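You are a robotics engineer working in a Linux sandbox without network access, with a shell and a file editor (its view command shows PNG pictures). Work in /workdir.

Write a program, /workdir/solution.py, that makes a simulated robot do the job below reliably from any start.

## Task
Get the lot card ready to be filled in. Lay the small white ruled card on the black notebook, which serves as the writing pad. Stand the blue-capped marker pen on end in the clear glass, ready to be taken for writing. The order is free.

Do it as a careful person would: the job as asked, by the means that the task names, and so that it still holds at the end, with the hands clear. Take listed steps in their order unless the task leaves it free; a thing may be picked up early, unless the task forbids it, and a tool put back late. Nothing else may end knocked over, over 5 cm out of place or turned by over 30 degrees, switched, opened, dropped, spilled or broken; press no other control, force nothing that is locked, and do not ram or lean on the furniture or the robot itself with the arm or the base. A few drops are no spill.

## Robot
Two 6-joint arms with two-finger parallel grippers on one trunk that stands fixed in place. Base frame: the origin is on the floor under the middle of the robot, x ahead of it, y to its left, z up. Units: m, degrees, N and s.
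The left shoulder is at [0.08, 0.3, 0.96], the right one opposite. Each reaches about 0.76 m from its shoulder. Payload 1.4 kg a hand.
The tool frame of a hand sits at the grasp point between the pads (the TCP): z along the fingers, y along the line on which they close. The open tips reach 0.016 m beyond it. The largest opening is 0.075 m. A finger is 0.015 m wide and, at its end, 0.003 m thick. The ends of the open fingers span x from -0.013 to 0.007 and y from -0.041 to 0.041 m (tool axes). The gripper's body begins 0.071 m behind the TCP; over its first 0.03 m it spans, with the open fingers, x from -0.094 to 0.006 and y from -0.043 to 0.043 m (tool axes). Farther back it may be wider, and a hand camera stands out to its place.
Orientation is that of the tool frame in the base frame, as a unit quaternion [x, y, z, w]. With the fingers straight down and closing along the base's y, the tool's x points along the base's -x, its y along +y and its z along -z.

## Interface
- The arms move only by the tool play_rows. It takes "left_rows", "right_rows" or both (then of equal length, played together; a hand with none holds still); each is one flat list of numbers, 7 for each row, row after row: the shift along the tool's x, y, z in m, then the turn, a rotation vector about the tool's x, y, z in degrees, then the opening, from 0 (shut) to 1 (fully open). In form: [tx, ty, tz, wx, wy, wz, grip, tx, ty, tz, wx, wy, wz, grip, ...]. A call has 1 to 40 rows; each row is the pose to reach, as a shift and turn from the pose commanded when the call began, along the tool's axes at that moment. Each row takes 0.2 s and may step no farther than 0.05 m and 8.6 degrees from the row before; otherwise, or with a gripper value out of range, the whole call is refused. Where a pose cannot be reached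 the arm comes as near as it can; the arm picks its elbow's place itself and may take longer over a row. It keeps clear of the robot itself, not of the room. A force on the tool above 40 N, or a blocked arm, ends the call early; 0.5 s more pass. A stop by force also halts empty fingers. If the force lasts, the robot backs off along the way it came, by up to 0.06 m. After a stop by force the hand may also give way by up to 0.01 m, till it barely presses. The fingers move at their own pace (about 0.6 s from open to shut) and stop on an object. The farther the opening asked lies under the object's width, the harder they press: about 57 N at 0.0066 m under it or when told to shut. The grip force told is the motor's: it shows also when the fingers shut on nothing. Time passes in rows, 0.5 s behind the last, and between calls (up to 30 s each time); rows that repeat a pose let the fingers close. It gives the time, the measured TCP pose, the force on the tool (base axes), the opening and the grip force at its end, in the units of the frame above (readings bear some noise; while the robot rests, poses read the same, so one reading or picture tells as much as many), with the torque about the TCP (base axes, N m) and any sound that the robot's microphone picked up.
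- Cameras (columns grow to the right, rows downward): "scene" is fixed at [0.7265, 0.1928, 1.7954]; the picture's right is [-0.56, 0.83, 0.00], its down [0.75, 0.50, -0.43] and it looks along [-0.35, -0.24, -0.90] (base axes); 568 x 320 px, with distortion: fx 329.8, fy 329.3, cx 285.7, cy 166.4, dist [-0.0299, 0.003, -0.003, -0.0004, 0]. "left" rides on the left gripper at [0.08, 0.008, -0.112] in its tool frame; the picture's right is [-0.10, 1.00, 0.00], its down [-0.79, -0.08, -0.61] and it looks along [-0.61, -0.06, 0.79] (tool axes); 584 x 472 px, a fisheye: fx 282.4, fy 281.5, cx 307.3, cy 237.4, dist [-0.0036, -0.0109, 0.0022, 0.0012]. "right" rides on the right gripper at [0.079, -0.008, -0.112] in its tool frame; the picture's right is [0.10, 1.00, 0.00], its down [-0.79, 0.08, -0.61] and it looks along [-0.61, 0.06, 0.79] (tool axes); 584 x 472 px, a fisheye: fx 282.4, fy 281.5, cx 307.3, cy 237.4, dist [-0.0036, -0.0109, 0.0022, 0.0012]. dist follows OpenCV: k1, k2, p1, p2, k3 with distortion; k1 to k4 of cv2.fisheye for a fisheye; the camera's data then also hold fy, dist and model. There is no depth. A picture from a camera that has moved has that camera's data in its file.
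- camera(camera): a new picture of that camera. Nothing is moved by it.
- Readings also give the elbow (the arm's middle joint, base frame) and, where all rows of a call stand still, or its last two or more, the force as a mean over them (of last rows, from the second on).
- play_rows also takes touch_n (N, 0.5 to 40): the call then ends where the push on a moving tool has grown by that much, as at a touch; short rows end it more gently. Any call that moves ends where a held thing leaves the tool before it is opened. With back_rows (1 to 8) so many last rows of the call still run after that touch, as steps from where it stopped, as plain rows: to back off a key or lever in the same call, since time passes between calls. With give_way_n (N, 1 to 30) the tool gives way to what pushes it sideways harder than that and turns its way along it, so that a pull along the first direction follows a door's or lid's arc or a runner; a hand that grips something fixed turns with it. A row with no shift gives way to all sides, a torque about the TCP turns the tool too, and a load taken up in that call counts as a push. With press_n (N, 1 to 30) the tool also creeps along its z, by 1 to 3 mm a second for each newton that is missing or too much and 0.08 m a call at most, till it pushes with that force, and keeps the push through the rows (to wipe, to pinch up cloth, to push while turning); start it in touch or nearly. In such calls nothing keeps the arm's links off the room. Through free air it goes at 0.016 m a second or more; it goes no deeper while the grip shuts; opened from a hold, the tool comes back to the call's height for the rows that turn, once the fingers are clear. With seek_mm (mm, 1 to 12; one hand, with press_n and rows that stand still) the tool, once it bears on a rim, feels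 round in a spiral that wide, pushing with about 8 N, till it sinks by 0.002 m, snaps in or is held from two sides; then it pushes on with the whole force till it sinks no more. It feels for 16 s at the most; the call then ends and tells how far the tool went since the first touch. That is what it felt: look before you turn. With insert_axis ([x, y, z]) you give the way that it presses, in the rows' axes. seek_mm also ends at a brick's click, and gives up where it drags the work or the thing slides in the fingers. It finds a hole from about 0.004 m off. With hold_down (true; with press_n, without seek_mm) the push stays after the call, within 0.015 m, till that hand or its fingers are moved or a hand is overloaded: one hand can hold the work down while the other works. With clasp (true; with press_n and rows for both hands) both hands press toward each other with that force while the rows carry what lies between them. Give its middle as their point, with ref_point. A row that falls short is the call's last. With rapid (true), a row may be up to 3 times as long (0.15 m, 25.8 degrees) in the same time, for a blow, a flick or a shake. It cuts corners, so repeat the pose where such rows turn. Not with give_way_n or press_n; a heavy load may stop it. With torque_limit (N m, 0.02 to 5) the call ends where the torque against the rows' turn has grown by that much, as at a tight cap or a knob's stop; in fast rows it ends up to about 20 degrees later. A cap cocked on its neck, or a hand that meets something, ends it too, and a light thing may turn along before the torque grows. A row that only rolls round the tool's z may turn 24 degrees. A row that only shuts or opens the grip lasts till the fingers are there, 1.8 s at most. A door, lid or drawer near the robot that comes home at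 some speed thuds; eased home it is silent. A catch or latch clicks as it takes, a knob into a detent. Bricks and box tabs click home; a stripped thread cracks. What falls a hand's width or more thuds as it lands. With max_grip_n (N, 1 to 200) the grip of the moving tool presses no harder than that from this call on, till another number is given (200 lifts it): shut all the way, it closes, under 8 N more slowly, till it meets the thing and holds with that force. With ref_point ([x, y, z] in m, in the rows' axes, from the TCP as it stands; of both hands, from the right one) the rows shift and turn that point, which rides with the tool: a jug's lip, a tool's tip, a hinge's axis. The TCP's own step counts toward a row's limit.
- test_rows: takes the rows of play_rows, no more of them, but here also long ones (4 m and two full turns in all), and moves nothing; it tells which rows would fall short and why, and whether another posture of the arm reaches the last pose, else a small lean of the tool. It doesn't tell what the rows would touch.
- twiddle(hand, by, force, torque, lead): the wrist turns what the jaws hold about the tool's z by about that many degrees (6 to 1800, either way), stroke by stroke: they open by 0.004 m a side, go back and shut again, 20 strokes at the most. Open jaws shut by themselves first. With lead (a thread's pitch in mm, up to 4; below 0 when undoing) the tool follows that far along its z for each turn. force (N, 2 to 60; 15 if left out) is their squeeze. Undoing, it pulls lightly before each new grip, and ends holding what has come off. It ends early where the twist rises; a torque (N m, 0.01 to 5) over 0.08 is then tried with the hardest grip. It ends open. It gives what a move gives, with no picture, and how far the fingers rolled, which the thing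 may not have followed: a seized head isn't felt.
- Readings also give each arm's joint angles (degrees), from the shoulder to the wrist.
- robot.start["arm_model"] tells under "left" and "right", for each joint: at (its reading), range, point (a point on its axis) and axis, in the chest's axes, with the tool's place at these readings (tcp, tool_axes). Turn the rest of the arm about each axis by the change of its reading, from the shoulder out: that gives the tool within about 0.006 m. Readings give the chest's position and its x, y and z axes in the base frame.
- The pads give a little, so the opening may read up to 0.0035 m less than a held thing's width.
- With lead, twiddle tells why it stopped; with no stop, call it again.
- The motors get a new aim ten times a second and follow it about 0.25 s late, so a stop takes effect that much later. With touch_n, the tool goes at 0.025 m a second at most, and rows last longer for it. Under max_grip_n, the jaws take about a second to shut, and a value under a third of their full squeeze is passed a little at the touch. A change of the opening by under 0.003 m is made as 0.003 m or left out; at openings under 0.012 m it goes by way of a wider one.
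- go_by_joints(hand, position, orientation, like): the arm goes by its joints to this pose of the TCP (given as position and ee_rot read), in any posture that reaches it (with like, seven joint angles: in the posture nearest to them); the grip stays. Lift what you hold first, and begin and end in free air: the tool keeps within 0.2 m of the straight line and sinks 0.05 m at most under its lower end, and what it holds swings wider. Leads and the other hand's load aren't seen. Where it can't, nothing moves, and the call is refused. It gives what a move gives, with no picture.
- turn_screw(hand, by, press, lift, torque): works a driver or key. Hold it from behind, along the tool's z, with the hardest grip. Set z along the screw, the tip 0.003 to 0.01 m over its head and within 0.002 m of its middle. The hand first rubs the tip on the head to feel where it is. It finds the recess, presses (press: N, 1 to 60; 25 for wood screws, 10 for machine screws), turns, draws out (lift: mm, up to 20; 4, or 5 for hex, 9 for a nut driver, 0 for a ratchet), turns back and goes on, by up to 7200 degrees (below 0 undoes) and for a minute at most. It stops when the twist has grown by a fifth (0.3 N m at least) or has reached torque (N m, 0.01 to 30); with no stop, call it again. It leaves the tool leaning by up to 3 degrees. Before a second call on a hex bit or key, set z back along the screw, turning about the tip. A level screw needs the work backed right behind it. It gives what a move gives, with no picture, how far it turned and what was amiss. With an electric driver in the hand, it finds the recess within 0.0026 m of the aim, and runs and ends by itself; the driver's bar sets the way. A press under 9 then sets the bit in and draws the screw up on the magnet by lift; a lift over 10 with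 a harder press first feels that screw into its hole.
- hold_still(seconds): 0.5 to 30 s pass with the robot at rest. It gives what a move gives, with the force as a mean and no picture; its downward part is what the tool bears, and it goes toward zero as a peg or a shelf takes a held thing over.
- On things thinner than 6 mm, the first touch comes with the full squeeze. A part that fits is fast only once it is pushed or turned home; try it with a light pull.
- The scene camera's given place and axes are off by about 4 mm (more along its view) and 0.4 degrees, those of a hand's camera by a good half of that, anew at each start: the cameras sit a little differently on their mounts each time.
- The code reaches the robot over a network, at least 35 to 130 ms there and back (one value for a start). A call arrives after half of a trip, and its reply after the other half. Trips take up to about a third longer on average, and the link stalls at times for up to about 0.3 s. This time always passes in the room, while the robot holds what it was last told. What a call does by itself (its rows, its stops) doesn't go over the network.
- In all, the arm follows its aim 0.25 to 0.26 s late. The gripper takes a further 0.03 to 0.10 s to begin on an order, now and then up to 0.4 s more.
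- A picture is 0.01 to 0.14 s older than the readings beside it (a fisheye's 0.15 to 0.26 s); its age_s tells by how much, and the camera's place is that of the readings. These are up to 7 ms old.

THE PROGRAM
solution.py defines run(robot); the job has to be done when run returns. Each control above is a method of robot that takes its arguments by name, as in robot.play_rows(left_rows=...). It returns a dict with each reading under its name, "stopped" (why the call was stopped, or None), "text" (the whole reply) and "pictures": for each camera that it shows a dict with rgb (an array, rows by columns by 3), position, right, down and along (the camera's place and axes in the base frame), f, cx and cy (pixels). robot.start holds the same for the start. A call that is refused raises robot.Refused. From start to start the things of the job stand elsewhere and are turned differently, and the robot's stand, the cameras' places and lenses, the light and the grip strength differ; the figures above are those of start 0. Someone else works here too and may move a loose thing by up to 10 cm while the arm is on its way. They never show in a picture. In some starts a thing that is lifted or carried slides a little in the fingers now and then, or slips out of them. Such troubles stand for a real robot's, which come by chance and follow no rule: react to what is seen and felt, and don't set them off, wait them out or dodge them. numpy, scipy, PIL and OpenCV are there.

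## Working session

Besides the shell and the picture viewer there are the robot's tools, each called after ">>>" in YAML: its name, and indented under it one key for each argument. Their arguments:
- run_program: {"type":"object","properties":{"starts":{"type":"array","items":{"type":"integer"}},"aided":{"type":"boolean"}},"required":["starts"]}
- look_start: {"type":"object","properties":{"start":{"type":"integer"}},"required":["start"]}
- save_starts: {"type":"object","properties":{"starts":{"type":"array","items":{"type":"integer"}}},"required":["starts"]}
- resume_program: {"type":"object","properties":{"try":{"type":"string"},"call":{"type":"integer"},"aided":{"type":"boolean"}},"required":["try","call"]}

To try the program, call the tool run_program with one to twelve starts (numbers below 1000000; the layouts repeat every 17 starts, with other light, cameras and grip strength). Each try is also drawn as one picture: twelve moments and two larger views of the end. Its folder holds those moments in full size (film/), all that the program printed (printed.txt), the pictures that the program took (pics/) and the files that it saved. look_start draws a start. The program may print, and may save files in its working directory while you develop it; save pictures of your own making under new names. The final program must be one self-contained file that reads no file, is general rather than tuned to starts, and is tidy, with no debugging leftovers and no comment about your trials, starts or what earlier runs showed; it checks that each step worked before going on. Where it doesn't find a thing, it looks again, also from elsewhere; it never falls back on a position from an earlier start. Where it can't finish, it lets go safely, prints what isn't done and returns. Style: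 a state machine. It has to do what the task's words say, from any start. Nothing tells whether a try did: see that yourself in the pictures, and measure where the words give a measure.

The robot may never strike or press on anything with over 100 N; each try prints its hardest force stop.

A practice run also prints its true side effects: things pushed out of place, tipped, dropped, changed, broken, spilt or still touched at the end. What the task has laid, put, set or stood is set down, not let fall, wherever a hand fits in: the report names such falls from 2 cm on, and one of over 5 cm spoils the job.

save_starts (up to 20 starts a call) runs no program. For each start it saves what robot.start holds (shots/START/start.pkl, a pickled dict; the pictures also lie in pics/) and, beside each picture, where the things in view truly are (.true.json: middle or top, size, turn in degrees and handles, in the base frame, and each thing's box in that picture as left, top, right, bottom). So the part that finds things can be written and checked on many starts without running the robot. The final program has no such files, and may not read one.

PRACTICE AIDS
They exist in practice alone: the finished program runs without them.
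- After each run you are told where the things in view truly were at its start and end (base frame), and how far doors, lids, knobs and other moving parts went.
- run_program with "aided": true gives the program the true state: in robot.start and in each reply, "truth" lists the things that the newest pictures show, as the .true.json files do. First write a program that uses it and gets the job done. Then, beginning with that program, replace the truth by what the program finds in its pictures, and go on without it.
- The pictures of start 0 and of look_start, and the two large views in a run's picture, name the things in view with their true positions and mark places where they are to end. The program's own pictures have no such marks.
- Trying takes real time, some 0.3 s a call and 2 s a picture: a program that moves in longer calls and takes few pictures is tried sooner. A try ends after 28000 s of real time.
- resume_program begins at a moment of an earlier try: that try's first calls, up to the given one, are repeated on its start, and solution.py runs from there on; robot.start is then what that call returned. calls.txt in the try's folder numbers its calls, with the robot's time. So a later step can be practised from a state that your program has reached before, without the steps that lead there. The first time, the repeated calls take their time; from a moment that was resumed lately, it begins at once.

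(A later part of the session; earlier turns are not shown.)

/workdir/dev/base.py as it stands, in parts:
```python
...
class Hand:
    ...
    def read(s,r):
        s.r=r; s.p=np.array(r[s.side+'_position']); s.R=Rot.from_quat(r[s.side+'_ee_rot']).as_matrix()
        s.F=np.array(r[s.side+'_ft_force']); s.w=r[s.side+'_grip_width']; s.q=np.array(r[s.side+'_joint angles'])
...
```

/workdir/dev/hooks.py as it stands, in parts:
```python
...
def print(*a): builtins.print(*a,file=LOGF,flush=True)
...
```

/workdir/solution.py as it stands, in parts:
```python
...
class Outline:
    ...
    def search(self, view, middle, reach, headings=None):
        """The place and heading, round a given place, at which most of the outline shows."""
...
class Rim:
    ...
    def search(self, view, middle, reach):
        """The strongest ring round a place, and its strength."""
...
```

View /workdir/runs/037_start115/film.png

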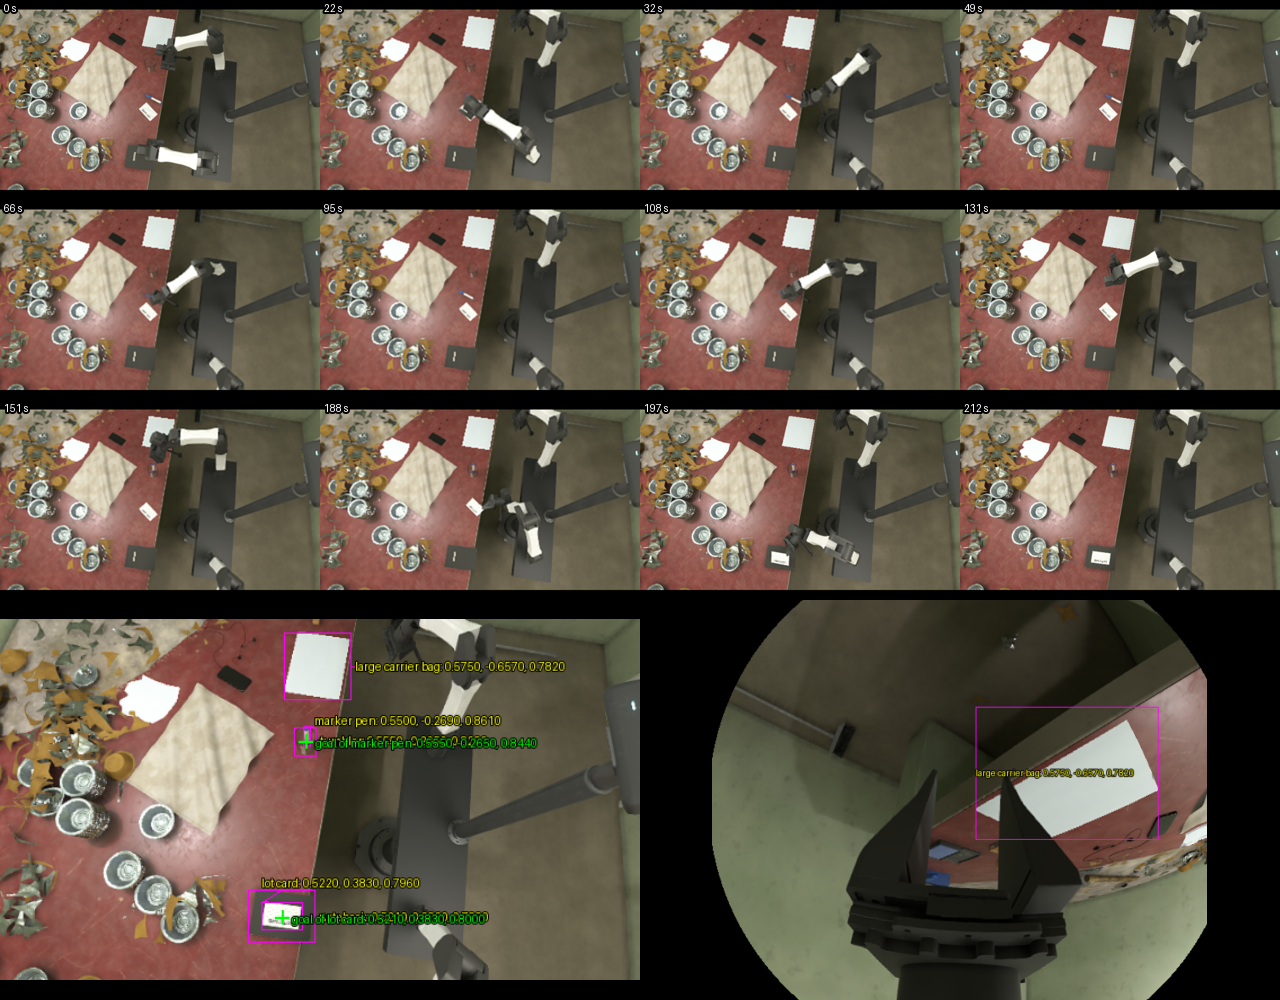

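View /workdir/runs/037_start113/film.png

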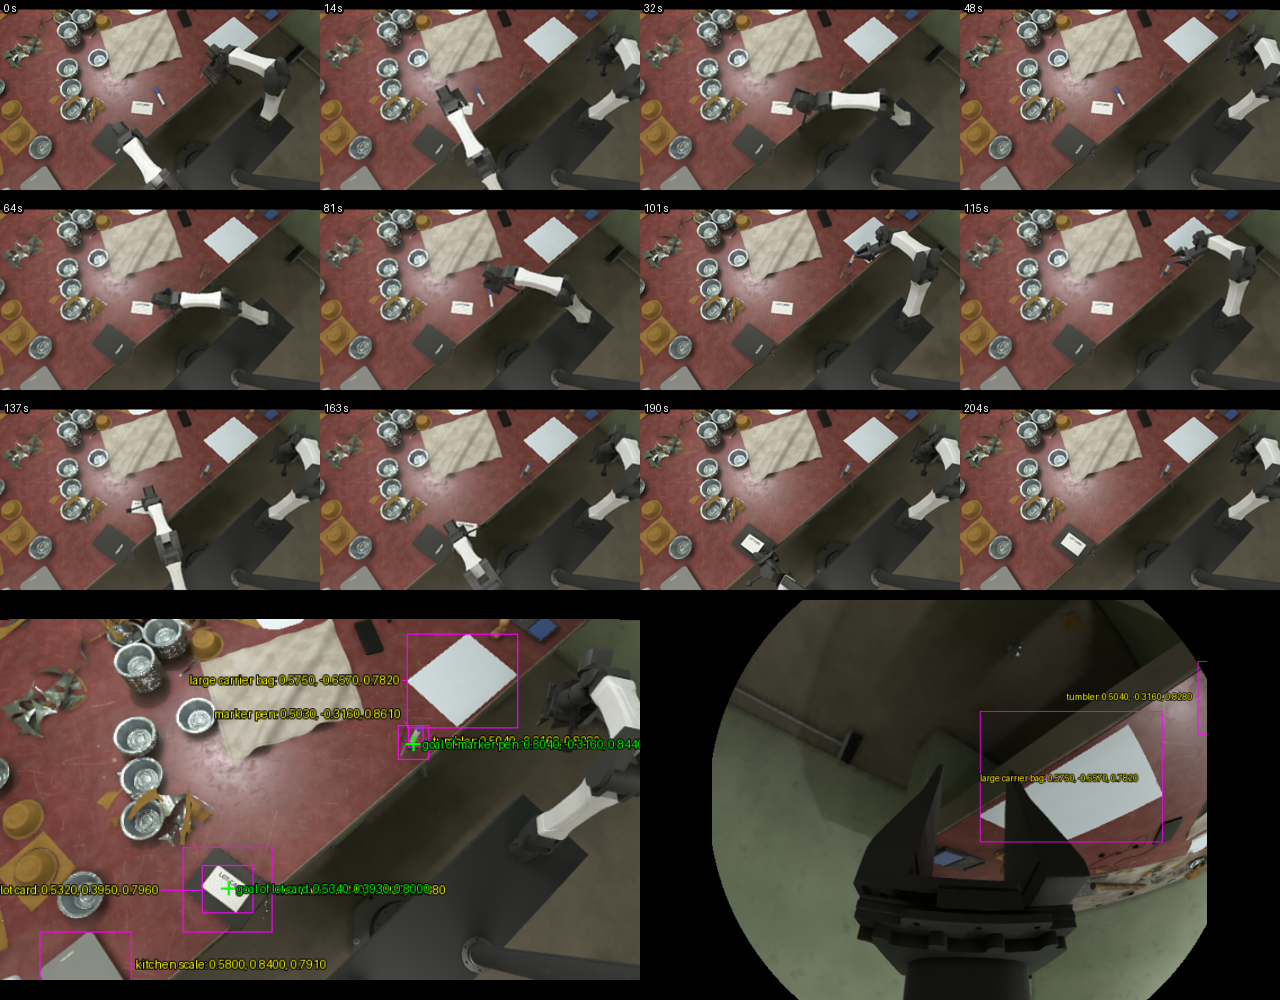

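>>> run_program:
  starts: [119,120,121,122,123,124,125,126,127,128,129,130]

```text
start 119: the program ran to its end; ended at 179 s after 103 calls; force stops 0; side effects: none; picture: runs/038_start119/film.png
truly, at the start (base frame, m): lot card middle [0.613, 0.03, 0.783], turned -113.0 degrees; notebook middle [0.554, 0.275, 0.788], turned -164.0 degrees; marker pen middle [0.516, -0.134, 0.791], turned -109.0 degrees; tumbler middle [0.481, -0.27, 0.828], turned 128.0 degrees; paper offcut middle [0.752, 0.273, 0.785], turned -90.0 degrees; paper offcut middle [0.763, 0.218, 0.787], turned -89.0 degrees; paper offcut middle [0.773, 0.28, 0.787], turned -90.0 degrees; paper offcut middle [0.77, 0.316, 0.809], turned -99.0 degrees; paper offcut middle [0.766, 0.329, 0.784], turned -90.0 degrees; long paper trimming middle [0.786, 0.26, 0.792], its own corners [[0.718, 0.316, 0.79], [0.75, 0.27, 0.796], [0.86, 0.21, 0.785], [0.729, 0.325, 0.789]], 100% lying open; paper offcut middle [0.784, 0.274, 0.789], turned -89.0 degrees; kitchen scale tare button middle [0.494, 0.685, 0.801], slid to -0.0 (shut 0.0, open 0.002); paper offcut middle [0.801, 0.237, 0.787], turned -90.0 degrees; paper offcut middle [0.796, 0.195, 0.785], turned -86.0 degrees
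truly, at the end (base frame, m): lot card middle [0.555, 0.274, 0.796], turned -71.0 degrees; notebook middle [0.554, 0.275, 0.788], turned -164.0 degrees; marker pen middle [0.481, -0.263, 0.861], turned -24.0 degrees; tumbler middle [0.481, -0.27, 0.828], turned 128.0 degrees; kitchen scale tare button middle [0.494, 0.685, 0.801], slid to -0.0 (shut 0.0, open 0.002); kitchen scale middle [0.58, 0.74, 0.791], turned -90.0 degrees; large carrier bag middle [0.575, -0.757, 0.782], its own corners [[0.455, -0.6, 0.782], [0.455, -0.92, 0.782], [0.695, -0.92, 0.782], [0.695, -0.6, 0.784]], 100% lying open
truly, parts that move: kitchen scale tare button slides from 0 (shut) to 2 (open) mm: -0 at the start, -0 to -0 on the way, -0 at the end

start 120: the program ran to its end; ended at 176 s after 90 calls; force stops 0; side effects: none; picture: runs/038_start120/film.png
truly, at the start (base frame, m): lot card middle [0.483, 0.039, 0.783], turned -90.0 degrees; notebook middle [0.532, 0.235, 0.788], turned 63.0 degrees; marker pen middle [0.522, -0.194, 0.791], turned 140.0 degrees; tumbler middle [0.642, -0.141, 0.828], turned -91.0 degrees; paper offcut middle [0.763, 0.318, 0.787], turned -89.0 degrees; paper offcut middle [0.752, 0.373, 0.785], turned -90.0 degrees; paper offcut middle [0.773, 0.38, 0.787], turned -90.0 degrees; long paper trimming middle [0.786, 0.36, 0.792], its own corners [[0.718, 0.416, 0.79], [0.75, 0.37, 0.796], [0.86, 0.31, 0.785], [0.729, 0.425, 0.789]], 100% lying open; paper offcut middle [0.796, 0.295, 0.785], turned -86.0 degrees; paper offcut middle [0.77, 0.416, 0.809], turned -99.0 degrees; paper offcut middle [0.801, 0.337, 0.787], turned -90.0 degrees; paper offcut middle [0.784, 0.374, 0.789], turned -89.0 degrees; paper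 offcut middle [0.766, 0.429, 0.784], turned -90.0 degrees; large carrier bag middle [0.575, -0.657, 0.782], its own corners [[0.455, -0.5, 0.782], [0.455, -0.82, 0.782], [0.695, -0.82, 0.782], [0.695, -0.5, 0.784]], 100% lying open
truly, at the end (base frame, m): lot card middle [0.531, 0.236, 0.796], turned -36.0 degrees; notebook middle [0.532, 0.235, 0.788], turned 63.0 degrees; marker pen middle [0.625, -0.129, 0.859], turned 156.0 degrees; tumbler middle [0.642, -0.141, 0.828], turned -91.0 degrees; large carrier bag middle [0.575, -0.657, 0.782], its own corners [[0.455, -0.5, 0.782], [0.455, -0.82, 0.782], [0.695, -0.82, 0.782], [0.695, -0.5, 0.784]], 100% lying open; kitchen scale middle [0.58, 0.84, 0.791], turned -90.0 degrees
truly, parts that move: kitchen scale tare button slides from 0 (shut) to 2 (open) mm: -0 at the start, -0 to -0 on the way, -0 at the end

start 121: the program ran to its end; ended at 161 s after 89 calls; force stops 0; side effects: none; picture: runs/038_start121/film.png
truly, at the start (base frame, m): lot card middle [0.56, 0.13, 0.783], turned 168.0 degrees; notebook middle [0.552, 0.385, 0.788], turned -153.0 degrees; marker pen middle [0.559, -0.2, 0.791], turned -39.0 degrees; tumbler middle [0.56, -0.365, 0.828], turned -72.0 degrees; paper offcut middle [0.763, 0.318, 0.787], turned -89.0 degrees; paper offcut middle [0.752, 0.373, 0.785], turned -90.0 degrees; paper offcut middle [0.773, 0.38, 0.787], turned -90.0 degrees; long paper trimming middle [0.786, 0.36, 0.792], its own corners [[0.718, 0.416, 0.79], [0.75, 0.37, 0.796], [0.86, 0.31, 0.785], [0.729, 0.425, 0.789]], 100% lying open; paper offcut middle [0.796, 0.295, 0.785], turned -86.0 degrees; paper offcut middle [0.77, 0.416, 0.809], turned -99.0 degrees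; paper offcut middle [0.801, 0.337, 0.787], turned -90.0 degrees; paper offcut middle [0.784, 0.374, 0.789], turned -89.0 degrees; paper offcut middle [0.766, 0.429, 0.784], turned -90.0 degrees; large carrier bag middle [0.575, -0.657, 0.782], its own corners [[0.455, -0.5, 0.782], [0.455, -0.82, 0.782], [0.695, -0.82, 0.782], [0.695, -0.5, 0.784]], 100% lying open
truly, at the end (base frame, m): lot card middle [0.548, 0.387, 0.796], turned -151.0 degrees; notebook middle [0.552, 0.385, 0.788], turned -153.0 degrees; marker pen middle [0.555, -0.367, 0.861], turned -114.0 degrees; tumbler middle [0.56, -0.365, 0.828], turned -72.0 degrees; large carrier bag middle [0.575, -0.657, 0.782], its own corners [[0.455, -0.5, 0.782], [0.455, -0.82, 0.782], [0.695, -0.82, 0.782], [0.695, -0.5, 0.784]], 100% lying open
truly, parts that move: kitchen scale tare button slides from 0 (shut) to 2 (open) mm: -0 at the start, -0 to -0 on the way, -0 at the end

start 122: the program ran to its end; ended at 179 s after 95 calls; force stops 0; side effects: none; picture: runs/038_start122/film.png
truly, at the start (base frame, m): lot card middle [0.588, 0.018, 0.783], turned 21.0 degrees; notebook middle [0.57, 0.29, 0.788], turned 174.0 degrees; marker pen middle [0.635, -0.192, 0.791], turned -78.0 degrees; tumbler middle [0.559, -0.382, 0.828], turned -100.0 degrees; paper offcut middle [0.763, 0.318, 0.787], turned -89.0 degrees; paper offcut middle [0.752, 0.373, 0.785], turned -90.0 degrees; paper offcut middle [0.773, 0.38, 0.787], turned -90.0 degrees; long paper trimming middle [0.786, 0.36, 0.792], its own corners [[0.718, 0.416, 0.79], [0.75, 0.37, 0.796], [0.86, 0.31, 0.785], [0.729, 0.425, 0.789]], 100% lying open; paper offcut middle [0.796, 0.295, 0.785], turned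 -86.0 degrees; paper offcut middle [0.77, 0.416, 0.809], turned -99.0 degrees; paper offcut middle [0.801, 0.337, 0.787], turned -90.0 degrees; paper offcut middle [0.784, 0.374, 0.789], turned -89.0 degrees; large carrier bag middle [0.575, -0.657, 0.782], its own corners [[0.455, -0.5, 0.782], [0.455, -0.82, 0.782], [0.695, -0.82, 0.782], [0.695, -0.5, 0.784]], 100% lying open; paper offcut middle [0.766, 0.429, 0.784], turned -90.0 degrees
truly, at the end (base frame, m): lot card middle [0.607, 0.322, 0.796], turned 70.0 degrees; notebook middle [0.611, 0.318, 0.788], turned 174.0 degrees; marker pen middle [0.55, -0.389, 0.861], turned 24.0 degrees; tumbler middle [0.559, -0.382, 0.828], turned -100.0 degrees; large carrier bag middle [0.575, -0.657, 0.782], its own corners [[0.455, -0.5, 0.782], [0.455, -0.82, 0.782], [0.695, -0.82, 0.782], [0.695, -0.5, 0.784]], 100% lying open; kitchen scale middle [0.58, 0.84, 0.791], turned -90.0 degrees
truly, parts that move: kitchen scale tare button slides from 0 (shut) to 2 (open) mm: -0 at the start, -0 to -0 on the way, -0 at the end

start 123: the program ran to its end; ended at 172 s after 97 calls; force stops 0; side effects: none; picture: runs/038_start123/film.png
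truly, at the start (base frame, m): lot card middle [0.573, 0.104, 0.783], turned 77.0 degrees; notebook middle [0.539, 0.405, 0.788], turned -171.0 degrees; marker pen middle [0.584, -0.124, 0.791], turned -97.0 degrees; tumbler middle [0.515, -0.385, 0.828], turned -62.0 degrees; paper offcut middle [0.763, 0.318, 0.787], turned -89.0 degrees; paper offcut middle [0.752, 0.373, 0.785], turned -90.0 degrees; paper offcut middle [0.773, 0.38, 0.787], turned -90.0 degrees; long paper trimming middle [0.786, 0.36, 0.792], its own corners [[0.718, 0.416, 0.79], [0.75, 0.37, 0.796], [0.86, 0.31, 0.785], [0.729, 0.425, 0.789]], 100% lying open; paper offcut middle [0.796, 0.295, 0.785], turned -86.0 degrees; paper offcut middle [0.77, 0.416, 0.809], turned -99.0 degrees; paper offcut middle [0.801, 0.337, 0.787], turned -90.0 degrees; paper offcut middle [0.784, 0.374, 0.789], turned -89.0 degrees; paper offcut middle [0.766, 0.429, 0.784], turned -90.0 degrees; large carrier bag middle [0.575, -0.657, 0.782], its own corners [[0.455, -0.5, 0.782], [0.455, -0.82, 0.782], [0.695, -0.82, 0.782], [0.695, -0.5, 0.784]], 100% lying open
truly, at the end (base frame, m): lot card middle [0.54, 0.401, 0.796], turned 103.0 degrees; notebook middle [0.539, 0.405, 0.788], turned -171.0 degrees; marker pen middle [0.513, -0.382, 0.861], turned -68.0 degrees; tumbler middle [0.515, -0.385, 0.828], turned -62.0 degrees; large carrier bag middle [0.575, -0.657, 0.782], its own corners [[0.455, -0.5, 0.782], [0.455, -0.82, 0.782], [0.695, -0.82, 0.782], [0.695, -0.5, 0.784]], 100% lying open; kitchen scale middle [0.58, 0.84, 0.791], turned -90.0 degrees
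truly, parts that move: kitchen scale tare button slides from 0 (shut) to 2 (open) mm: -0 at the start, -0 to -0 on the way, -0 at the end

start 124: the program ran to its end; ended at 184 s after 100 calls; force stops 0; side effects: none; picture: runs/038_start124/film.png
truly, at the start (base frame, m): lot card middle [0.611, -0.053, 0.783], turned 146.0 degrees; notebook middle [0.548, 0.281, 0.788], turned -23.0 degrees; marker pen middle [0.527, -0.145, 0.791], turned -175.0 degrees; tumbler middle [0.631, -0.337, 0.828], turned -127.0 degrees; paper offcut middle [0.752, 0.273, 0.785], turned -90.0 degrees; paper offcut middle [0.763, 0.218, 0.787], turned -89.0 degrees; paper offcut middle [0.773, 0.28, 0.787], turned -90.0 degrees; paper offcut middle [0.77, 0.316, 0.809], turned -99.0 degrees; paper offcut middle [0.766, 0.329, 0.784], turned -90.0 degrees; long paper trimming middle [0.786, 0.26, 0.792], its own corners [[0.718, 0.316, 0.79], [0.75, 0.27, 0.796], [0.86, 0.21, 0.785], [0.729, 0.325, 0.789]], 100% lying open; paper offcut middle [0.784, 0.274, 0.789], turned -89.0 degrees; kitchen scale tare button middle [0.494, 0.685, 0.801], slid to -0.0 (shut 0.0, open 0.002); paper offcut middle [0.801, 0.237, 0.787], turned -90.0 degrees; paper offcut middle [0.796, 0.195, 0.785], turned -86.0 degrees
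truly, at the end (base frame, m): lot card middle [0.547, 0.276, 0.796], turned 156.0 degrees; notebook middle [0.548, 0.281, 0.788], turned -23.0 degrees; marker pen middle [0.612, -0.35, 0.861], turned -147.0 degrees; tumbler middle [0.631, -0.337, 0.828], turned -127.0 degrees; kitchen scale tare button middle [0.494, 0.685, 0.801], slid to -0.0 (shut 0.0, open 0.002); kitchen scale middle [0.58, 0.74, 0.791], turned -90.0 degrees; large carrier bag middle [0.575, -0.757, 0.782], its own corners [[0.455, -0.6, 0.782], [0.455, -0.92, 0.782], [0.695, -0.92, 0.782], [0.695, -0.6, 0.784]], 100% lying open
truly, parts that move: kitchen scale tare button slides from 0 (shut) to 2 (open) mm: -0 at the start, -0 to -0 on the way, -0 at the end

start 125: the program ran to its end; ended at 164 s after 90 calls; force stops 0; side effects: none; picture: runs/038_start125/film.png
truly, at the start (base frame, m): lot card middle [0.535, 0.047, 0.783], turned -179.0 degrees; notebook middle [0.566, 0.231, 0.788], turned 28.0 degrees; marker pen middle [0.501, -0.11, 0.791], turned 159.0 degrees; tumbler middle [0.602, -0.264, 0.828], turned 170.0 degrees; paper offcut middle [0.763, 0.318, 0.787], turned -89.0 degrees; paper offcut middle [0.752, 0.373, 0.785], turned -90.0 degrees; paper offcut middle [0.773, 0.38, 0.787], turned -90.0 degrees; long paper trimming middle [0.786, 0.36, 0.792], its own corners [[0.718, 0.416, 0.79], [0.75, 0.37, 0.796], [0.86, 0.31, 0.785], [0.729, 0.425, 0.789]], 100% lying open; paper offcut middle [0.796, 0.295, 0.785], turned -86.0 degrees; paper offcut middle [0.77, 0.416, 0.809], turned -99.0 degrees; paper offcut middle [0.801, 0.337, 0.787], turned -90.0 degrees; paper offcut middle [0.784, 0.374, 0.789], turned -89.0 degrees;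 paper offcut middle [0.766, 0.429, 0.784], turned -90.0 degrees; large carrier bag middle [0.575, -0.657, 0.782], its own corners [[0.455, -0.5, 0.782], [0.455, -0.82, 0.782], [0.695, -0.82, 0.782], [0.695, -0.5, 0.784]], 100% lying open
truly, at the end (base frame, m): lot card middle [0.564, 0.228, 0.796], turned -151.0 degrees; notebook middle [0.566, 0.231, 0.788], turned 28.0 degrees; marker pen middle [0.599, -0.262, 0.861], turned 73.0 degrees; tumbler middle [0.602, -0.264, 0.828], turned 170.0 degrees; large carrier bag middle [0.575, -0.657, 0.782], its own corners [[0.455, -0.5, 0.782], [0.455, -0.82, 0.782], [0.695, -0.82, 0.782], [0.695, -0.5, 0.784]], 100% lying open
truly, parts that move: kitchen scale tare button slides from 0 (shut) to 2 (open) mm: -0 at the start, -0 to -0 on the way, -0 at the end

start 126: the program ran to its end; ended at 198 s after 111 calls; force stops 0; side effects: none; picture: runs/038_start126/film.png
truly, at the start (base frame, m): lot card middle [0.53, 0.071, 0.783], turned 95.0 degrees; notebook middle [0.531, 0.262, 0.788], turned -60.0 degrees; marker pen middle [0.563, -0.082, 0.791], turned -32.0 degrees; tumbler middle [0.567, -0.326, 0.828], turned -134.0 degrees; paper offcut middle [0.763, 0.318, 0.787], turned -89.0 degrees; paper offcut middle [0.752, 0.373, 0.785], turned -90.0 degrees; paper offcut middle [0.773, 0.38, 0.787], turned -90.0 degrees; long paper trimming middle [0.786, 0.36, 0.792], its own corners [[0.718, 0.416, 0.79], [0.75, 0.37, 0.796], [0.86, 0.31, 0.785], [0.729, 0.425, 0.789]], 100% lying open; paper offcut middle [0.77, 0.416, 0.809], turned -99.0 degrees; paper offcut middle [0.796, 0.295, 0.785], turned -86.0 degrees; paper offcut middle [0.801, 0.337, 0.787], turned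 -90.0 degrees; paper offcut middle [0.784, 0.374, 0.789], turned -89.0 degrees; paper offcut middle [0.766, 0.429, 0.784], turned -90.0 degrees; large carrier bag middle [0.575, -0.657, 0.782], its own corners [[0.455, -0.5, 0.782], [0.455, -0.82, 0.782], [0.695, -0.82, 0.782], [0.695, -0.5, 0.784]], 100% lying open
truly, at the end (base frame, m): lot card middle [0.537, 0.259, 0.796], turned 116.0 degrees; notebook middle [0.53, 0.262, 0.788], turned -60.0 degrees; marker pen middle [0.563, -0.327, 0.861], turned -75.0 degrees; tumbler middle [0.567, -0.326, 0.828], turned -134.0 degrees; large carrier bag middle [0.575, -0.657, 0.782], its own corners [[0.455, -0.5, 0.782], [0.455, -0.82, 0.782], [0.695, -0.82, 0.782], [0.695, -0.5, 0.784]], 100% lying open; kitchen scale middle [0.58, 0.84, 0.791], turned -90.0 degrees
truly, parts that move: kitchen scale tare button slides from 0 (shut) to 2 (open) mm: -0 at the start, -0 to -0 on the way, -0 at the end
TAKE_MARKER: right hand: stopped in row 12 (right hand): the held thing left the tool; the commanded pose is now the measured one

start 127: the program ran to its end; ended at 219 s after 124 calls; force stops 0; side effects: none; picture: runs/038_start127/film.png
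truly, at the start (base frame, m): lot card middle [0.614, 0.027, 0.783], turned -72.0 degrees; notebook middle [0.594, 0.245, 0.788], turned 27.0 degrees; marker pen middle [0.594, -0.129, 0.791], turned 50.0 degrees; tumbler middle [0.542, -0.272, 0.828], turned -140.0 degrees; paper offcut middle [0.802, 0.373, 0.785], turned -90.0 degrees; paper offcut middle [0.813, 0.318, 0.787], turned -89.0 degrees; large carrier bag middle [0.625, -0.657, 0.782], its own corners [[0.505, -0.5, 0.782], [0.505, -0.82, 0.782], [0.745, -0.82, 0.782], [0.745, -0.5, 0.784]], 100% lying open; paper offcut middle [0.823, 0.38, 0.787], turned -90.0 degrees
truly, at the end (base frame, m): lot card middle [0.599, 0.254, 0.796], turned -72.0 degrees; notebook middle [0.594, 0.245, 0.788], turned 27.0 degrees; marker pen middle [0.537, -0.26, 0.853], turned -58.0 degrees; tumbler middle [0.542, -0.272, 0.828], turned -140.0 degrees; large carrier bag middle [0.625, -0.657, 0.782], its own corners [[0.505, -0.5, 0.782], [0.505, -0.82, 0.782], [0.745, -0.82, 0.782], [0.745, -0.5, 0.784]], 100% lying open
truly, parts that move: kitchen scale tare button slides from 0 (shut) to 2 (open) mm: -0 at the start, -0 to -0 on the way, -0 at the end
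TAKE_MARKER: the fingers missed the marker
STAND_MARKER: right hand: stopped in row 6 (right hand): the held thing left the tool; the commanded pose is now the measured one

start 128: the program ran to its end; ended at 277 s after 154 calls; force stops 0; side effects: none; picture: runs/038_start128/film.png
truly, at the start (base frame, m): lot card middle [0.622, 0.055, 0.783], turned 170.0 degrees; notebook middle [0.54, 0.295, 0.788], turned -156.0 degrees; marker pen middle [0.574, -0.126, 0.791], turned 125.0 degrees; tumbler middle [0.49, -0.295, 0.828], turned -132.0 degrees; paper offcut middle [0.763, 0.318, 0.787], turned -89.0 degrees; paper offcut middle [0.752, 0.373, 0.785], turned -90.0 degrees; paper offcut middle [0.773, 0.38, 0.787], turned -90.0 degrees; long paper trimming middle [0.786, 0.36, 0.792], its own corners [[0.718, 0.416, 0.79], [0.75, 0.37, 0.796], [0.86, 0.31, 0.785], [0.729, 0.425, 0.789]], 100% lying open; paper offcut middle [0.796, 0.295, 0.785], turned -86.0 degrees; paper offcut middle [0.77, 0.416, 0.809], turned -99.0 degrees; paper offcut middle [0.801, 0.337, 0.787], turned -90.0 degrees; paper offcut middle [0.784, 0.374, 0.789], turned -89.0 degrees; paper offcut middle [0.766, 0.429, 0.784], turned -90.0 degrees; large carrier bag middle [0.575, -0.657, 0.782], its own corners [[0.455, -0.5, 0.782], [0.455, -0.82, 0.782], [0.695, -0.82, 0.782], [0.695, -0.5, 0.784]], 100% lying open
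truly, at the end (base frame, m): lot card middle [0.536, 0.291, 0.796], turned -153.0 degrees; notebook middle [0.54, 0.295, 0.788], turned -156.0 degrees; marker pen middle [0.491, -0.301, 0.861], turned 124.0 degrees; tumbler middle [0.49, -0.295, 0.828], turned -132.0 degrees; large carrier bag middle [0.575, -0.657, 0.782], its own corners [[0.455, -0.5, 0.782], [0.455, -0.82, 0.782], [0.695, -0.82, 0.782], [0.695, -0.5, 0.784]], 100% lying open; kitchen scale middle [0.58, 0.84, 0.791], turned -90.0 degrees
truly, parts that move: kitchen scale tare button slides from 0 (shut) to 2 (open) mm: -0 at the start, -0 to -0 on the way, -0 at the end
TAKE_MARKER: right hand: stopped in row 7 (right hand): the held thing left the tool; the commanded pose is now the measured one
LAY_CARD: the card could not be brought onto the notebook

start 129: the program ran to its end; ended at 178 s after 95 calls; force stops 0; side effects: none; picture: runs/038_start129/film.png
truly, at the start (base frame, m): lot card middle [0.622, 0.073, 0.783], turned 179.0 degrees; notebook middle [0.52, 0.27, 0.788], turned -1.0 degrees; marker pen middle [0.486, -0.104, 0.791], turned 148.0 degrees; tumbler middle [0.623, -0.33, 0.828], turned -153.0 degrees; paper offcut middle [0.763, 0.318, 0.787], turned -89.0 degrees; paper offcut middle [0.752, 0.373, 0.785], turned -90.0 degrees; paper offcut middle [0.773, 0.38, 0.787], turned -90.0 degrees; long paper trimming middle [0.786, 0.36, 0.792], its own corners [[0.718, 0.416, 0.79], [0.75, 0.37, 0.796], [0.86, 0.31, 0.785], [0.729, 0.425, 0.789]], 100% lying open; paper offcut middle [0.796, 0.295, 0.785], turned -86.0 degrees; paper offcut middle [0.77, 0.416, 0.809], turned -99.0 degrees; paper offcut middle [0.801, 0.337, 0.787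], turned -90.0 degrees; paper offcut middle [0.784, 0.374, 0.789], turned -89.0 degrees; paper offcut middle [0.766, 0.429, 0.784], turned -90.0 degrees; large carrier bag middle [0.575, -0.657, 0.782], its own corners [[0.455, -0.5, 0.782], [0.455, -0.82, 0.782], [0.695, -0.82, 0.782], [0.695, -0.5, 0.784]], 100% lying open
truly, at the end (base frame, m): lot card middle [0.516, 0.268, 0.796], turned 180.0 degrees; notebook middle [0.52, 0.27, 0.788], turned -1.0 degrees; marker pen middle [0.584, -0.289, 0.861], turned -62.0 degrees; tumbler middle [0.583, -0.284, 0.828], turned -151.0 degrees; large carrier bag middle [0.575, -0.657, 0.782], its own corners [[0.455, -0.5, 0.782], [0.455, -0.82, 0.782], [0.695, -0.82, 0.782], [0.695, -0.5, 0.784]], 100% lying open; kitchen scale middle [0.58, 0.84, 0.791], turned -90.0 degrees
truly, parts that move: kitchen scale tare button slides from 0 (shut) to 2 (open) mm: -0 at the start, -0 to -0 on the way, -0 at the end

start 130: the program ran to its end; ended at 236 s after 128 calls; force stops 0; side effects: none; picture: runs/038_start130/film.png
truly, at the start (base frame, m): lot card middle [0.595, 0.131, 0.783], turned -137.0 degrees; notebook middle [0.534, 0.393, 0.788], turned 104.0 degrees; marker pen middle [0.579, 0.001, 0.791], turned -15.0 degrees; tumbler middle [0.504, -0.316, 0.828], turned 48.0 degrees; paper offcut middle [0.763, 0.318, 0.787], turned -89.0 degrees; paper offcut middle [0.752, 0.373, 0.785], turned -90.0 degrees; paper offcut middle [0.773, 0.38, 0.787], turned -90.0 degrees; long paper trimming middle [0.786, 0.36, 0.792], its own corners [[0.718, 0.416, 0.79], [0.75, 0.37, 0.796], [0.86, 0.31, 0.785], [0.729, 0.425, 0.789]], 100% lying open; paper offcut middle [0.796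, 0.295, 0.785], turned -86.0 degrees; paper offcut middle [0.77, 0.416, 0.809], turned -99.0 degrees; paper offcut middle [0.801, 0.337, 0.787], turned -90.0 degrees; paper offcut middle [0.784, 0.374, 0.789], turned -89.0 degrees; paper offcut middle [0.766, 0.429, 0.784], turned -90.0 degrees; large carrier bag middle [0.575, -0.657, 0.782], its own corners [[0.455, -0.5, 0.782], [0.455, -0.82, 0.782], [0.695, -0.82, 0.782], [0.695, -0.5, 0.784]], 100% lying open
truly, at the end (base frame, m): lot card middle [0.537, 0.395, 0.796], turned -167.0 degrees; notebook middle [0.534, 0.393, 0.788], turned 104.0 degrees; marker pen middle [0.501, -0.312, 0.861], turned 91.0 degrees; tumbler middle [0.504, -0.316, 0.828], turned 48.0 degrees; large carrier bag middle [0.575, -0.657, 0.782], its own corners [[0.455, -0.5, 0.782], [0.455, -0.82, 0.782], [0.695, -0.82, 0.782], [0.695, -0.5, 0.784]], 100% lying open
truly, parts that move: kitchen scale tare button slides from 0 (shut) to 2 (open) mm: -0 at the start, -0 to -0 on the way, -0 at the end
TAKE_MARKER: right hand: stopped in row 7 (right hand): the held thing left the tool; the commanded pose is now the measured one
```

View /workdir/runs/038_start128/film.png

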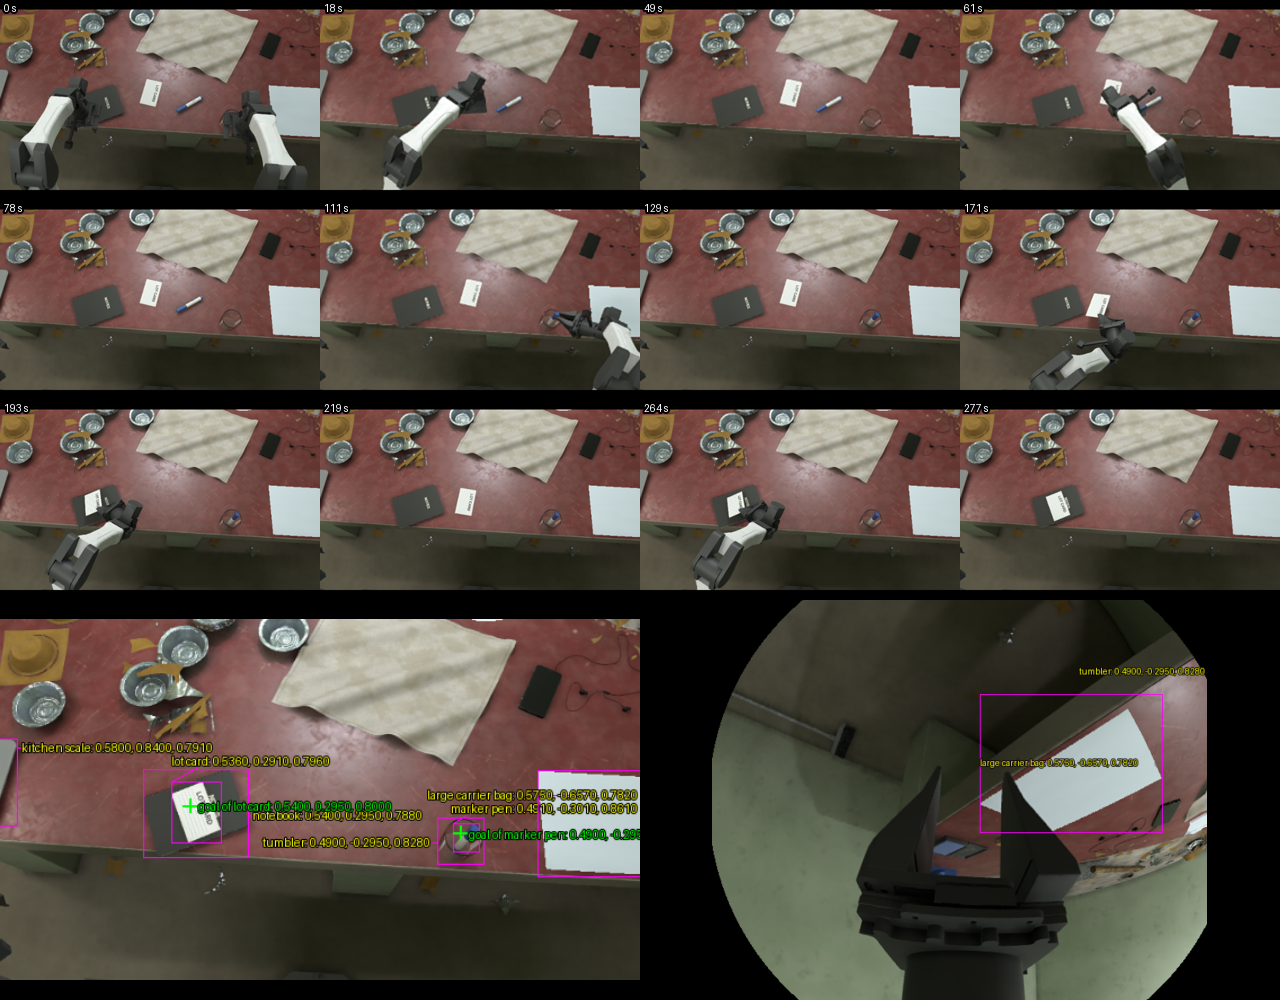

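View /workdir/runs/038_start127/film.png

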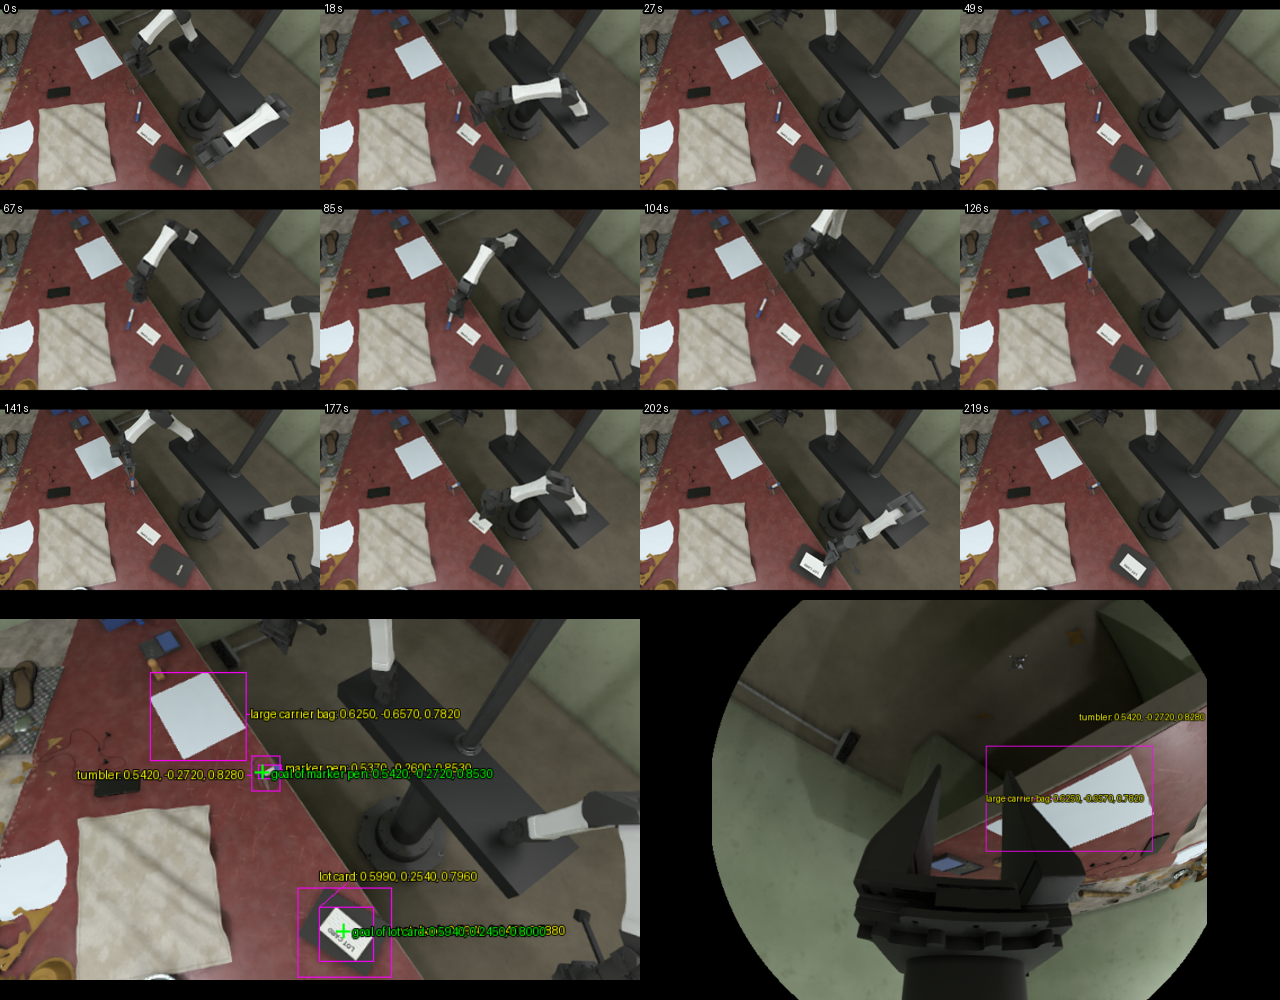

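```bash
cd /workdir && cat runs/038_start128/printed.txt; sed -n 85,154p runs/038_start128/calls.txt | cut -c1-150; ls runs/038_start128/pics | tr '\n' ' '; cat src/40_job.py | sed -n '/def lay_card/,/def centre_card/p'
```

```text
TAKE_MARKER: right hand: stopped in row 7 (right hand): the held thing left the tool; the commanded pose is now the measured one
LAY_CARD: the card could not be brought onto the notebook
85 153.4 s camera
86 157.0 s play_rows
87 159.0 s play_rows
88 161.2 s play_rows
89 162.3 s play_rows
90 163.5 s play_rows
91 164.6 s play_rows
92 167.2 s play_rows
93 168.6 s play_rows
94 171.1 s play_rows
95 171.2 s camera
96 174.0 s play_rows
97 175.2 s play_rows
98 176.4 s play_rows
99 176.4 s camera
100 180.0 s play_rows
101 181.2 s play_rows
102 182.4 s play_rows
103 182.4 s camera
104 186.0 s play_rows
105 187.2 s play_rows
106 188.4 s play_rows
107 188.5 s camera
108 192.0 s play_rows
109 193.2 s play_rows
110 193.2 s camera
111 196.8 s play_rows
112 198.0 s play_rows
113 199.2 s play_rows
114 199.3 s camera
115 199.6 s camera
116 202.4 s play_rows
117 203.5 s play_rows
118 205.3 s play_rows
119 211.8 s play_rows
120 213.6 s play_rows
121 218.6 s play_rows
122 218.6 s camera
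123 224.0 s play_rows
124 226.6 s play_rows
125 226.7 s camera
126 229.1 s play_rows
127 229.1 s camera
128 231.5 s play_rows
129 231.6 s camera
130 233.4 s play_rows
131 233.5 s camera
132 234.7 s play_rows
133 236.4 s play_rows
134 240.4 s play_rows
135 240.5 s camera
136 244.1 s play_rows
137 246.1 s play_rows
138 248.2 s play_rows
139 249.4 s play_rows
140 250.6 s play_rows
141 251.7 s play_rows
142 254.3 s play_rows
143 255.6 s play_rows
144 258.2 s play_rows
145 258.3 s camera
146 260.6 s play_rows
147 261.9 s play_rows
148 261.9 s camera
149 263.9 s play_rows
150 263.9 s camera
151 270.7 s play_rows
152 272.4 s play_rows
153 276.6 s play_rows
154 276.7 s camera
000_left.json 000_left.png 000_right.json 000_right.png 000_scene.json 000_scene.png 004_scene.json 004_scene.png 007_left.json 007_left.png 009_left.json 009_left.png 012_left.json 012_left.png 014_left.json 014_left.png 017_scene.json 017_scene.png 018_scene.json 018_scene.png 021_right.json 021_right.png 023_right.json 023_right.png 026_right.json 026_right.png 028_right.json 028_right.png 031_scene.json 031_scene.png 032_scene.json 032_scene.png 034_right.json 034_right.png 037_right.json 037_right.png 040_right.json 040_right.png 044_right.json 044_right.png 051_scene.json 051_scene.png 053_right.json 053_right.png 056_right.json 056_right.png 059_right.json 059_right.png 063_right.json 063_right.png 066_right.json 066_right.png 070_right.json 070_right.png 071_scene.json 071_scene.png 077_right.json 077_right.png 078_scene.json 078_scene.png 084_right.json 084_right.png 086_right.json 086_right.png 089_scene.json 089_scene.png 093_left.json 093_left.png 095_left.json 095_left.png 097_left.json 097_left.png 100_left.json 100_left.png 102_left.json 102_left.png 107_left.json 107_left.png 119_scene.json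 119_scene.png 123_scene.json 123_scene.png 127_scene.json 127_scene.png 131_scene.json 131_scene.png 134_scene.json 134_scene.png 138_scene.json 138_scene.png 139_scene.json 139_scene.png 147_scene.json 147_scene.png 150_left.json 150_left.png 152_left.json 152_left.png 155_left.json 155_left.png 157_left.json 157_left.png 161_left.json 161_left.png 173_scene.json 173_scene.png 176_scene.json 176_scene.png 178_scene.json 178_scene.png 182_scene.json 182_scene.png     def lay_card(self):
        """Bring the card down on the notebook, and let go once both are seen where they should be."""
        for _ in range(5):
            path = self.bring_card(self.bench.book, 0.02)
            view = self.picture()
            if self.book_stays(view) & (self.see_held_card(view) < 0.008):
                self.hand.go(path[0][0], path[1][0], 0.008)
                if self.book_stays(self.picture()):
                    self.release_card(path)
                    return State.SURVEY
                self.hand.go(path[0][0] + 0.03 * UP, path[1][0])
        raise StepFailed("the card could not be brought onto the notebook")

    def bring_card(self, place, height):
        """Carry the card to just over the start of its laying path, which is returned."""
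        path = plan_laying(self.hand, self.bench, self.hold, place)
        if path is None:
            raise StepFailed("the place for the card is out of reach")
        over = self.hand.kin.joints(path[0][0] + height * UP, path[1][0])
        self.hand.travel(over, self.bench, gap=0.015)
        self.hand.settle(over)
        return path

    def release_card(self, path):
        hand, (p, frame, opening) = self.hand, path
        self.take_up(None)
        self.way_out = 0.04 * (UP - unit(frame[-1, :, 2] * [1, 1, 0]))
        hand.move(np.repeat(hand.kin.joints(p, frame), 2, 0), np.repeat(opening, 2))
        hand.go(p[-1] + self.way_out * [0.3, 0.3, 1], frame[-1])
        self.way_out = None

    # ---- trouble

    def recover(self):
        """Free the hand and put down whatever it still holds."""
        hand, way_out = self.hand, self.way_out
        self.way_out = None
        if way_out is not None:
            hand.relax()
            if self.hold is None and hand.width > 0.004:
                hand.grip(max(hand.opening, 0.04))
            hand.withdraw(way_out)
        if isinstance(self.hold, MarkerHold) and hand.width < 0.004:
            self.take_up(None)
            # Over the glass it may have dropped in; the next look there tells.
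            self.bench.marker_stands = level_distance(hand.pose[0], self.bench.glass.middle) < 0.08
        if self.hold:
            self.put_backs += 1
            if self.put_backs > 3 or not self.may(State.RECOVER):
                self.let_go()
            elif isinstance(self.hold, MarkerHold):
                self.put_marker_back()
            else:
                self.put_card_back()
        self.put_backs = 0
        return State.SURVEY

    def put_marker_back(self):
        hand, frame = self.hand, self.grasp.frame
        arc = plan_marker_return(hand, self.bench, self.grasp, self.hold)
        hand.travel(hand.kin.joints(arc[0], frame), self.bench, step=0.025, gap=0.02)
        hand.move(hand.paced(hand.kin.joints(arc, frame), 0.012))
        self.release(0.035, OVER_MARKER * UP)

    def put_card_back(self):
        bench, grasp = self.bench, self.grasp
        self.see_held_card(self.picture())
        taken = Thing(grasp.p + grasp.frame @ PLATE @ grasp.hold.middle,
                      heading_of(grasp.frame[:, 2]) + grasp.hold.heading)
        shifts, cost = spare_places(bench, taken.corners(CARD))
        path = self.bring_card(Thing(bench.raised(taken.middle + shifts[cost.argmin()], 0.0), taken.heading), 0.02)
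        self.hand.go(path[0][0], path[1][0], 0.008)
        self.release_card(path)

    def let_go(self):
        """The last resort: lower the hand as far as there is room before it opens."""
        hand = self.hand
        hand.withdraw(-max(hand.clearance(hand.q, self.bench, hand.opening), 0) * UP, 0.012)
        self.release(0.04, 0.05 * UP)

    def release(self, opening, way_out):
        """Open the fingers gently and draw the hand away."""
        hand = self.hand
        self.way_out = way_out
        hand.relax(0.001)
        self.take_up(None)
        hand.grip(opening, 6)
        hand.withdraw(way_out)
        self.way_out = None


def run(robot):
    Job(robot).run()
```

```bash
cd /workdir && python - <<'E'
import re
s=open('solution.py').read()
for n in ['book_stays','see_held_card','fit_held_card','find_book','see_card_hold']:
    m=re.search(r'\n( *)def %s\(.*?(?=\n\1(def |class |# ----)|\nclass |\n\n\n)'%n,s,re.S)
    if m: print(m.group(0))
E
grep -n "^def \|^class " solution.py | tr '\n' ';'
python - <<'E'
from PIL import Image
ims=[Image.open(f'/workdir/runs/038_start128/pics/{n}_scene.png').crop((100,110,280,260)).resize((450,375),Image.LANCZOS) for n in (119,123,127,131,134,138,173,176)]
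W=Image.new('RGB',(1800,750))
for i,m in enumerate(ims): W.paste(m,((i%4)*450,(i//4)*375))
W.save('/workdir/dev/lay128.png')
E
```

```text
    def book_stays(self, view):
        """Find the notebook in the scene, past the hand and the card. Returns whether it is where it was."""
        before, view = self.bench.book, self.past_hand(view, 0.012)
        book, share = BOOK_OUTLINE.fit(view, BOOK_OUTLINE.search(view, before.middle, 0.13))
        if share > 0.35:
            self.bench.book = book
        return level_distance(self.bench.book.middle, before.middle) < 0.008


    def see_held_card(self, view):
        """Check the held card in the scene. Returns how far it has moved in the hand."""
        hand, before = self.hand, self.hold
        p, frame = hand.pose
        seen = CARD_OUTLINE.find(view.seen_from(p, frame @ PLATE), before.middle, 0.03)
        if seen and seen.outside(TIP * along(0.0), CARD) < 0.004:
            self.now_holds(seen)
        elif self.find("card", view, p, 0.25):
            self.take_up(None)
            raise StepFailed("the card is not in the fingers")
        return max(level_distance(self.hold.middle, before.middle),
                   CARD[1] / 2 * abs(wrap(self.hold.heading - before.heading, np.pi)))

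73:class StepFailed(Exception):;83:def rot(axis, angle):;95:def turn(m, v):;99:def unit(v):;103:def along(angle):;108:def heading_of(v):;112:def wrap(angle, period=2 * np.pi):;116:def aim(heading, tilt, roll=0.0):;121:def grid(*axes):;126:def degrees(start, stop, step):;130:class Kinematics:;194:class Thing:;210:class MarkerHold:;222:def level_distance(a, b):;226:def box_distance(level, height):;232:class Bench:;290:class View:;372:class TopView:;388:class Outline:;454:def trace_edge(view, points, normals, weights, reach):;470:class MarkerOutline(Outline):;491:def marker_marks(view, middles, axes):;500:def marker_likeness(view, middles, axes):;506:def marker_stays(view, marker):;513:def standing_likeness(views, glass):;529:class Rim:;559:def find_edge(view, height, guess, reach, span):;574:def marker_hits(origin, rays, feet, ways):;586:def see_marker_hold(view, hold, slides, swings):;624:def sight_card(view, card):;633:def fit_arm(hand, views, sightings, card, height_doubt):;674:class Hand:;906:class Plan:;919:def card_rim(card):;924:def load_of(hold):;935:def pinch(heading, dip):;940:def tip_drop(frame, width):;946:def pose_cost(hand, bench, p, frame, gap, opening=None):;955:def plan_standing(hand, bench, hold):;977:def plan_marker_grasp(hand, bench):;1007:def plan_marker_lift(hand, bench, grasp):;1015:def spare_places(bench, points):;1024:def plan_marker_return(hand, bench, grasp, hold):;1040:def card_reach(card, points, way):;1046:def stroke_room(bench, card, tips, way, follow):;1052:def plan_stroke(hand, bench, shift):;1077:def overhanging_place(bench, card, y):;1083:def plan_card_grasp(hand, bench, card):;1101:def plan_card_entry(hand, bench, grasp):;1115:def heel_of(hold):;1120:def closing_path(plan, card):;1127:def plan_card_lift(hand, bench, p, heading):;1136:def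 plan_route(hand, bench):;1157:def laying_path(hold, middle, heading):;1175:def plan_laying(hand, bench, hold, place):;1189:class State(Enum):;1204:class Job:;1716:def run(robot):;
```

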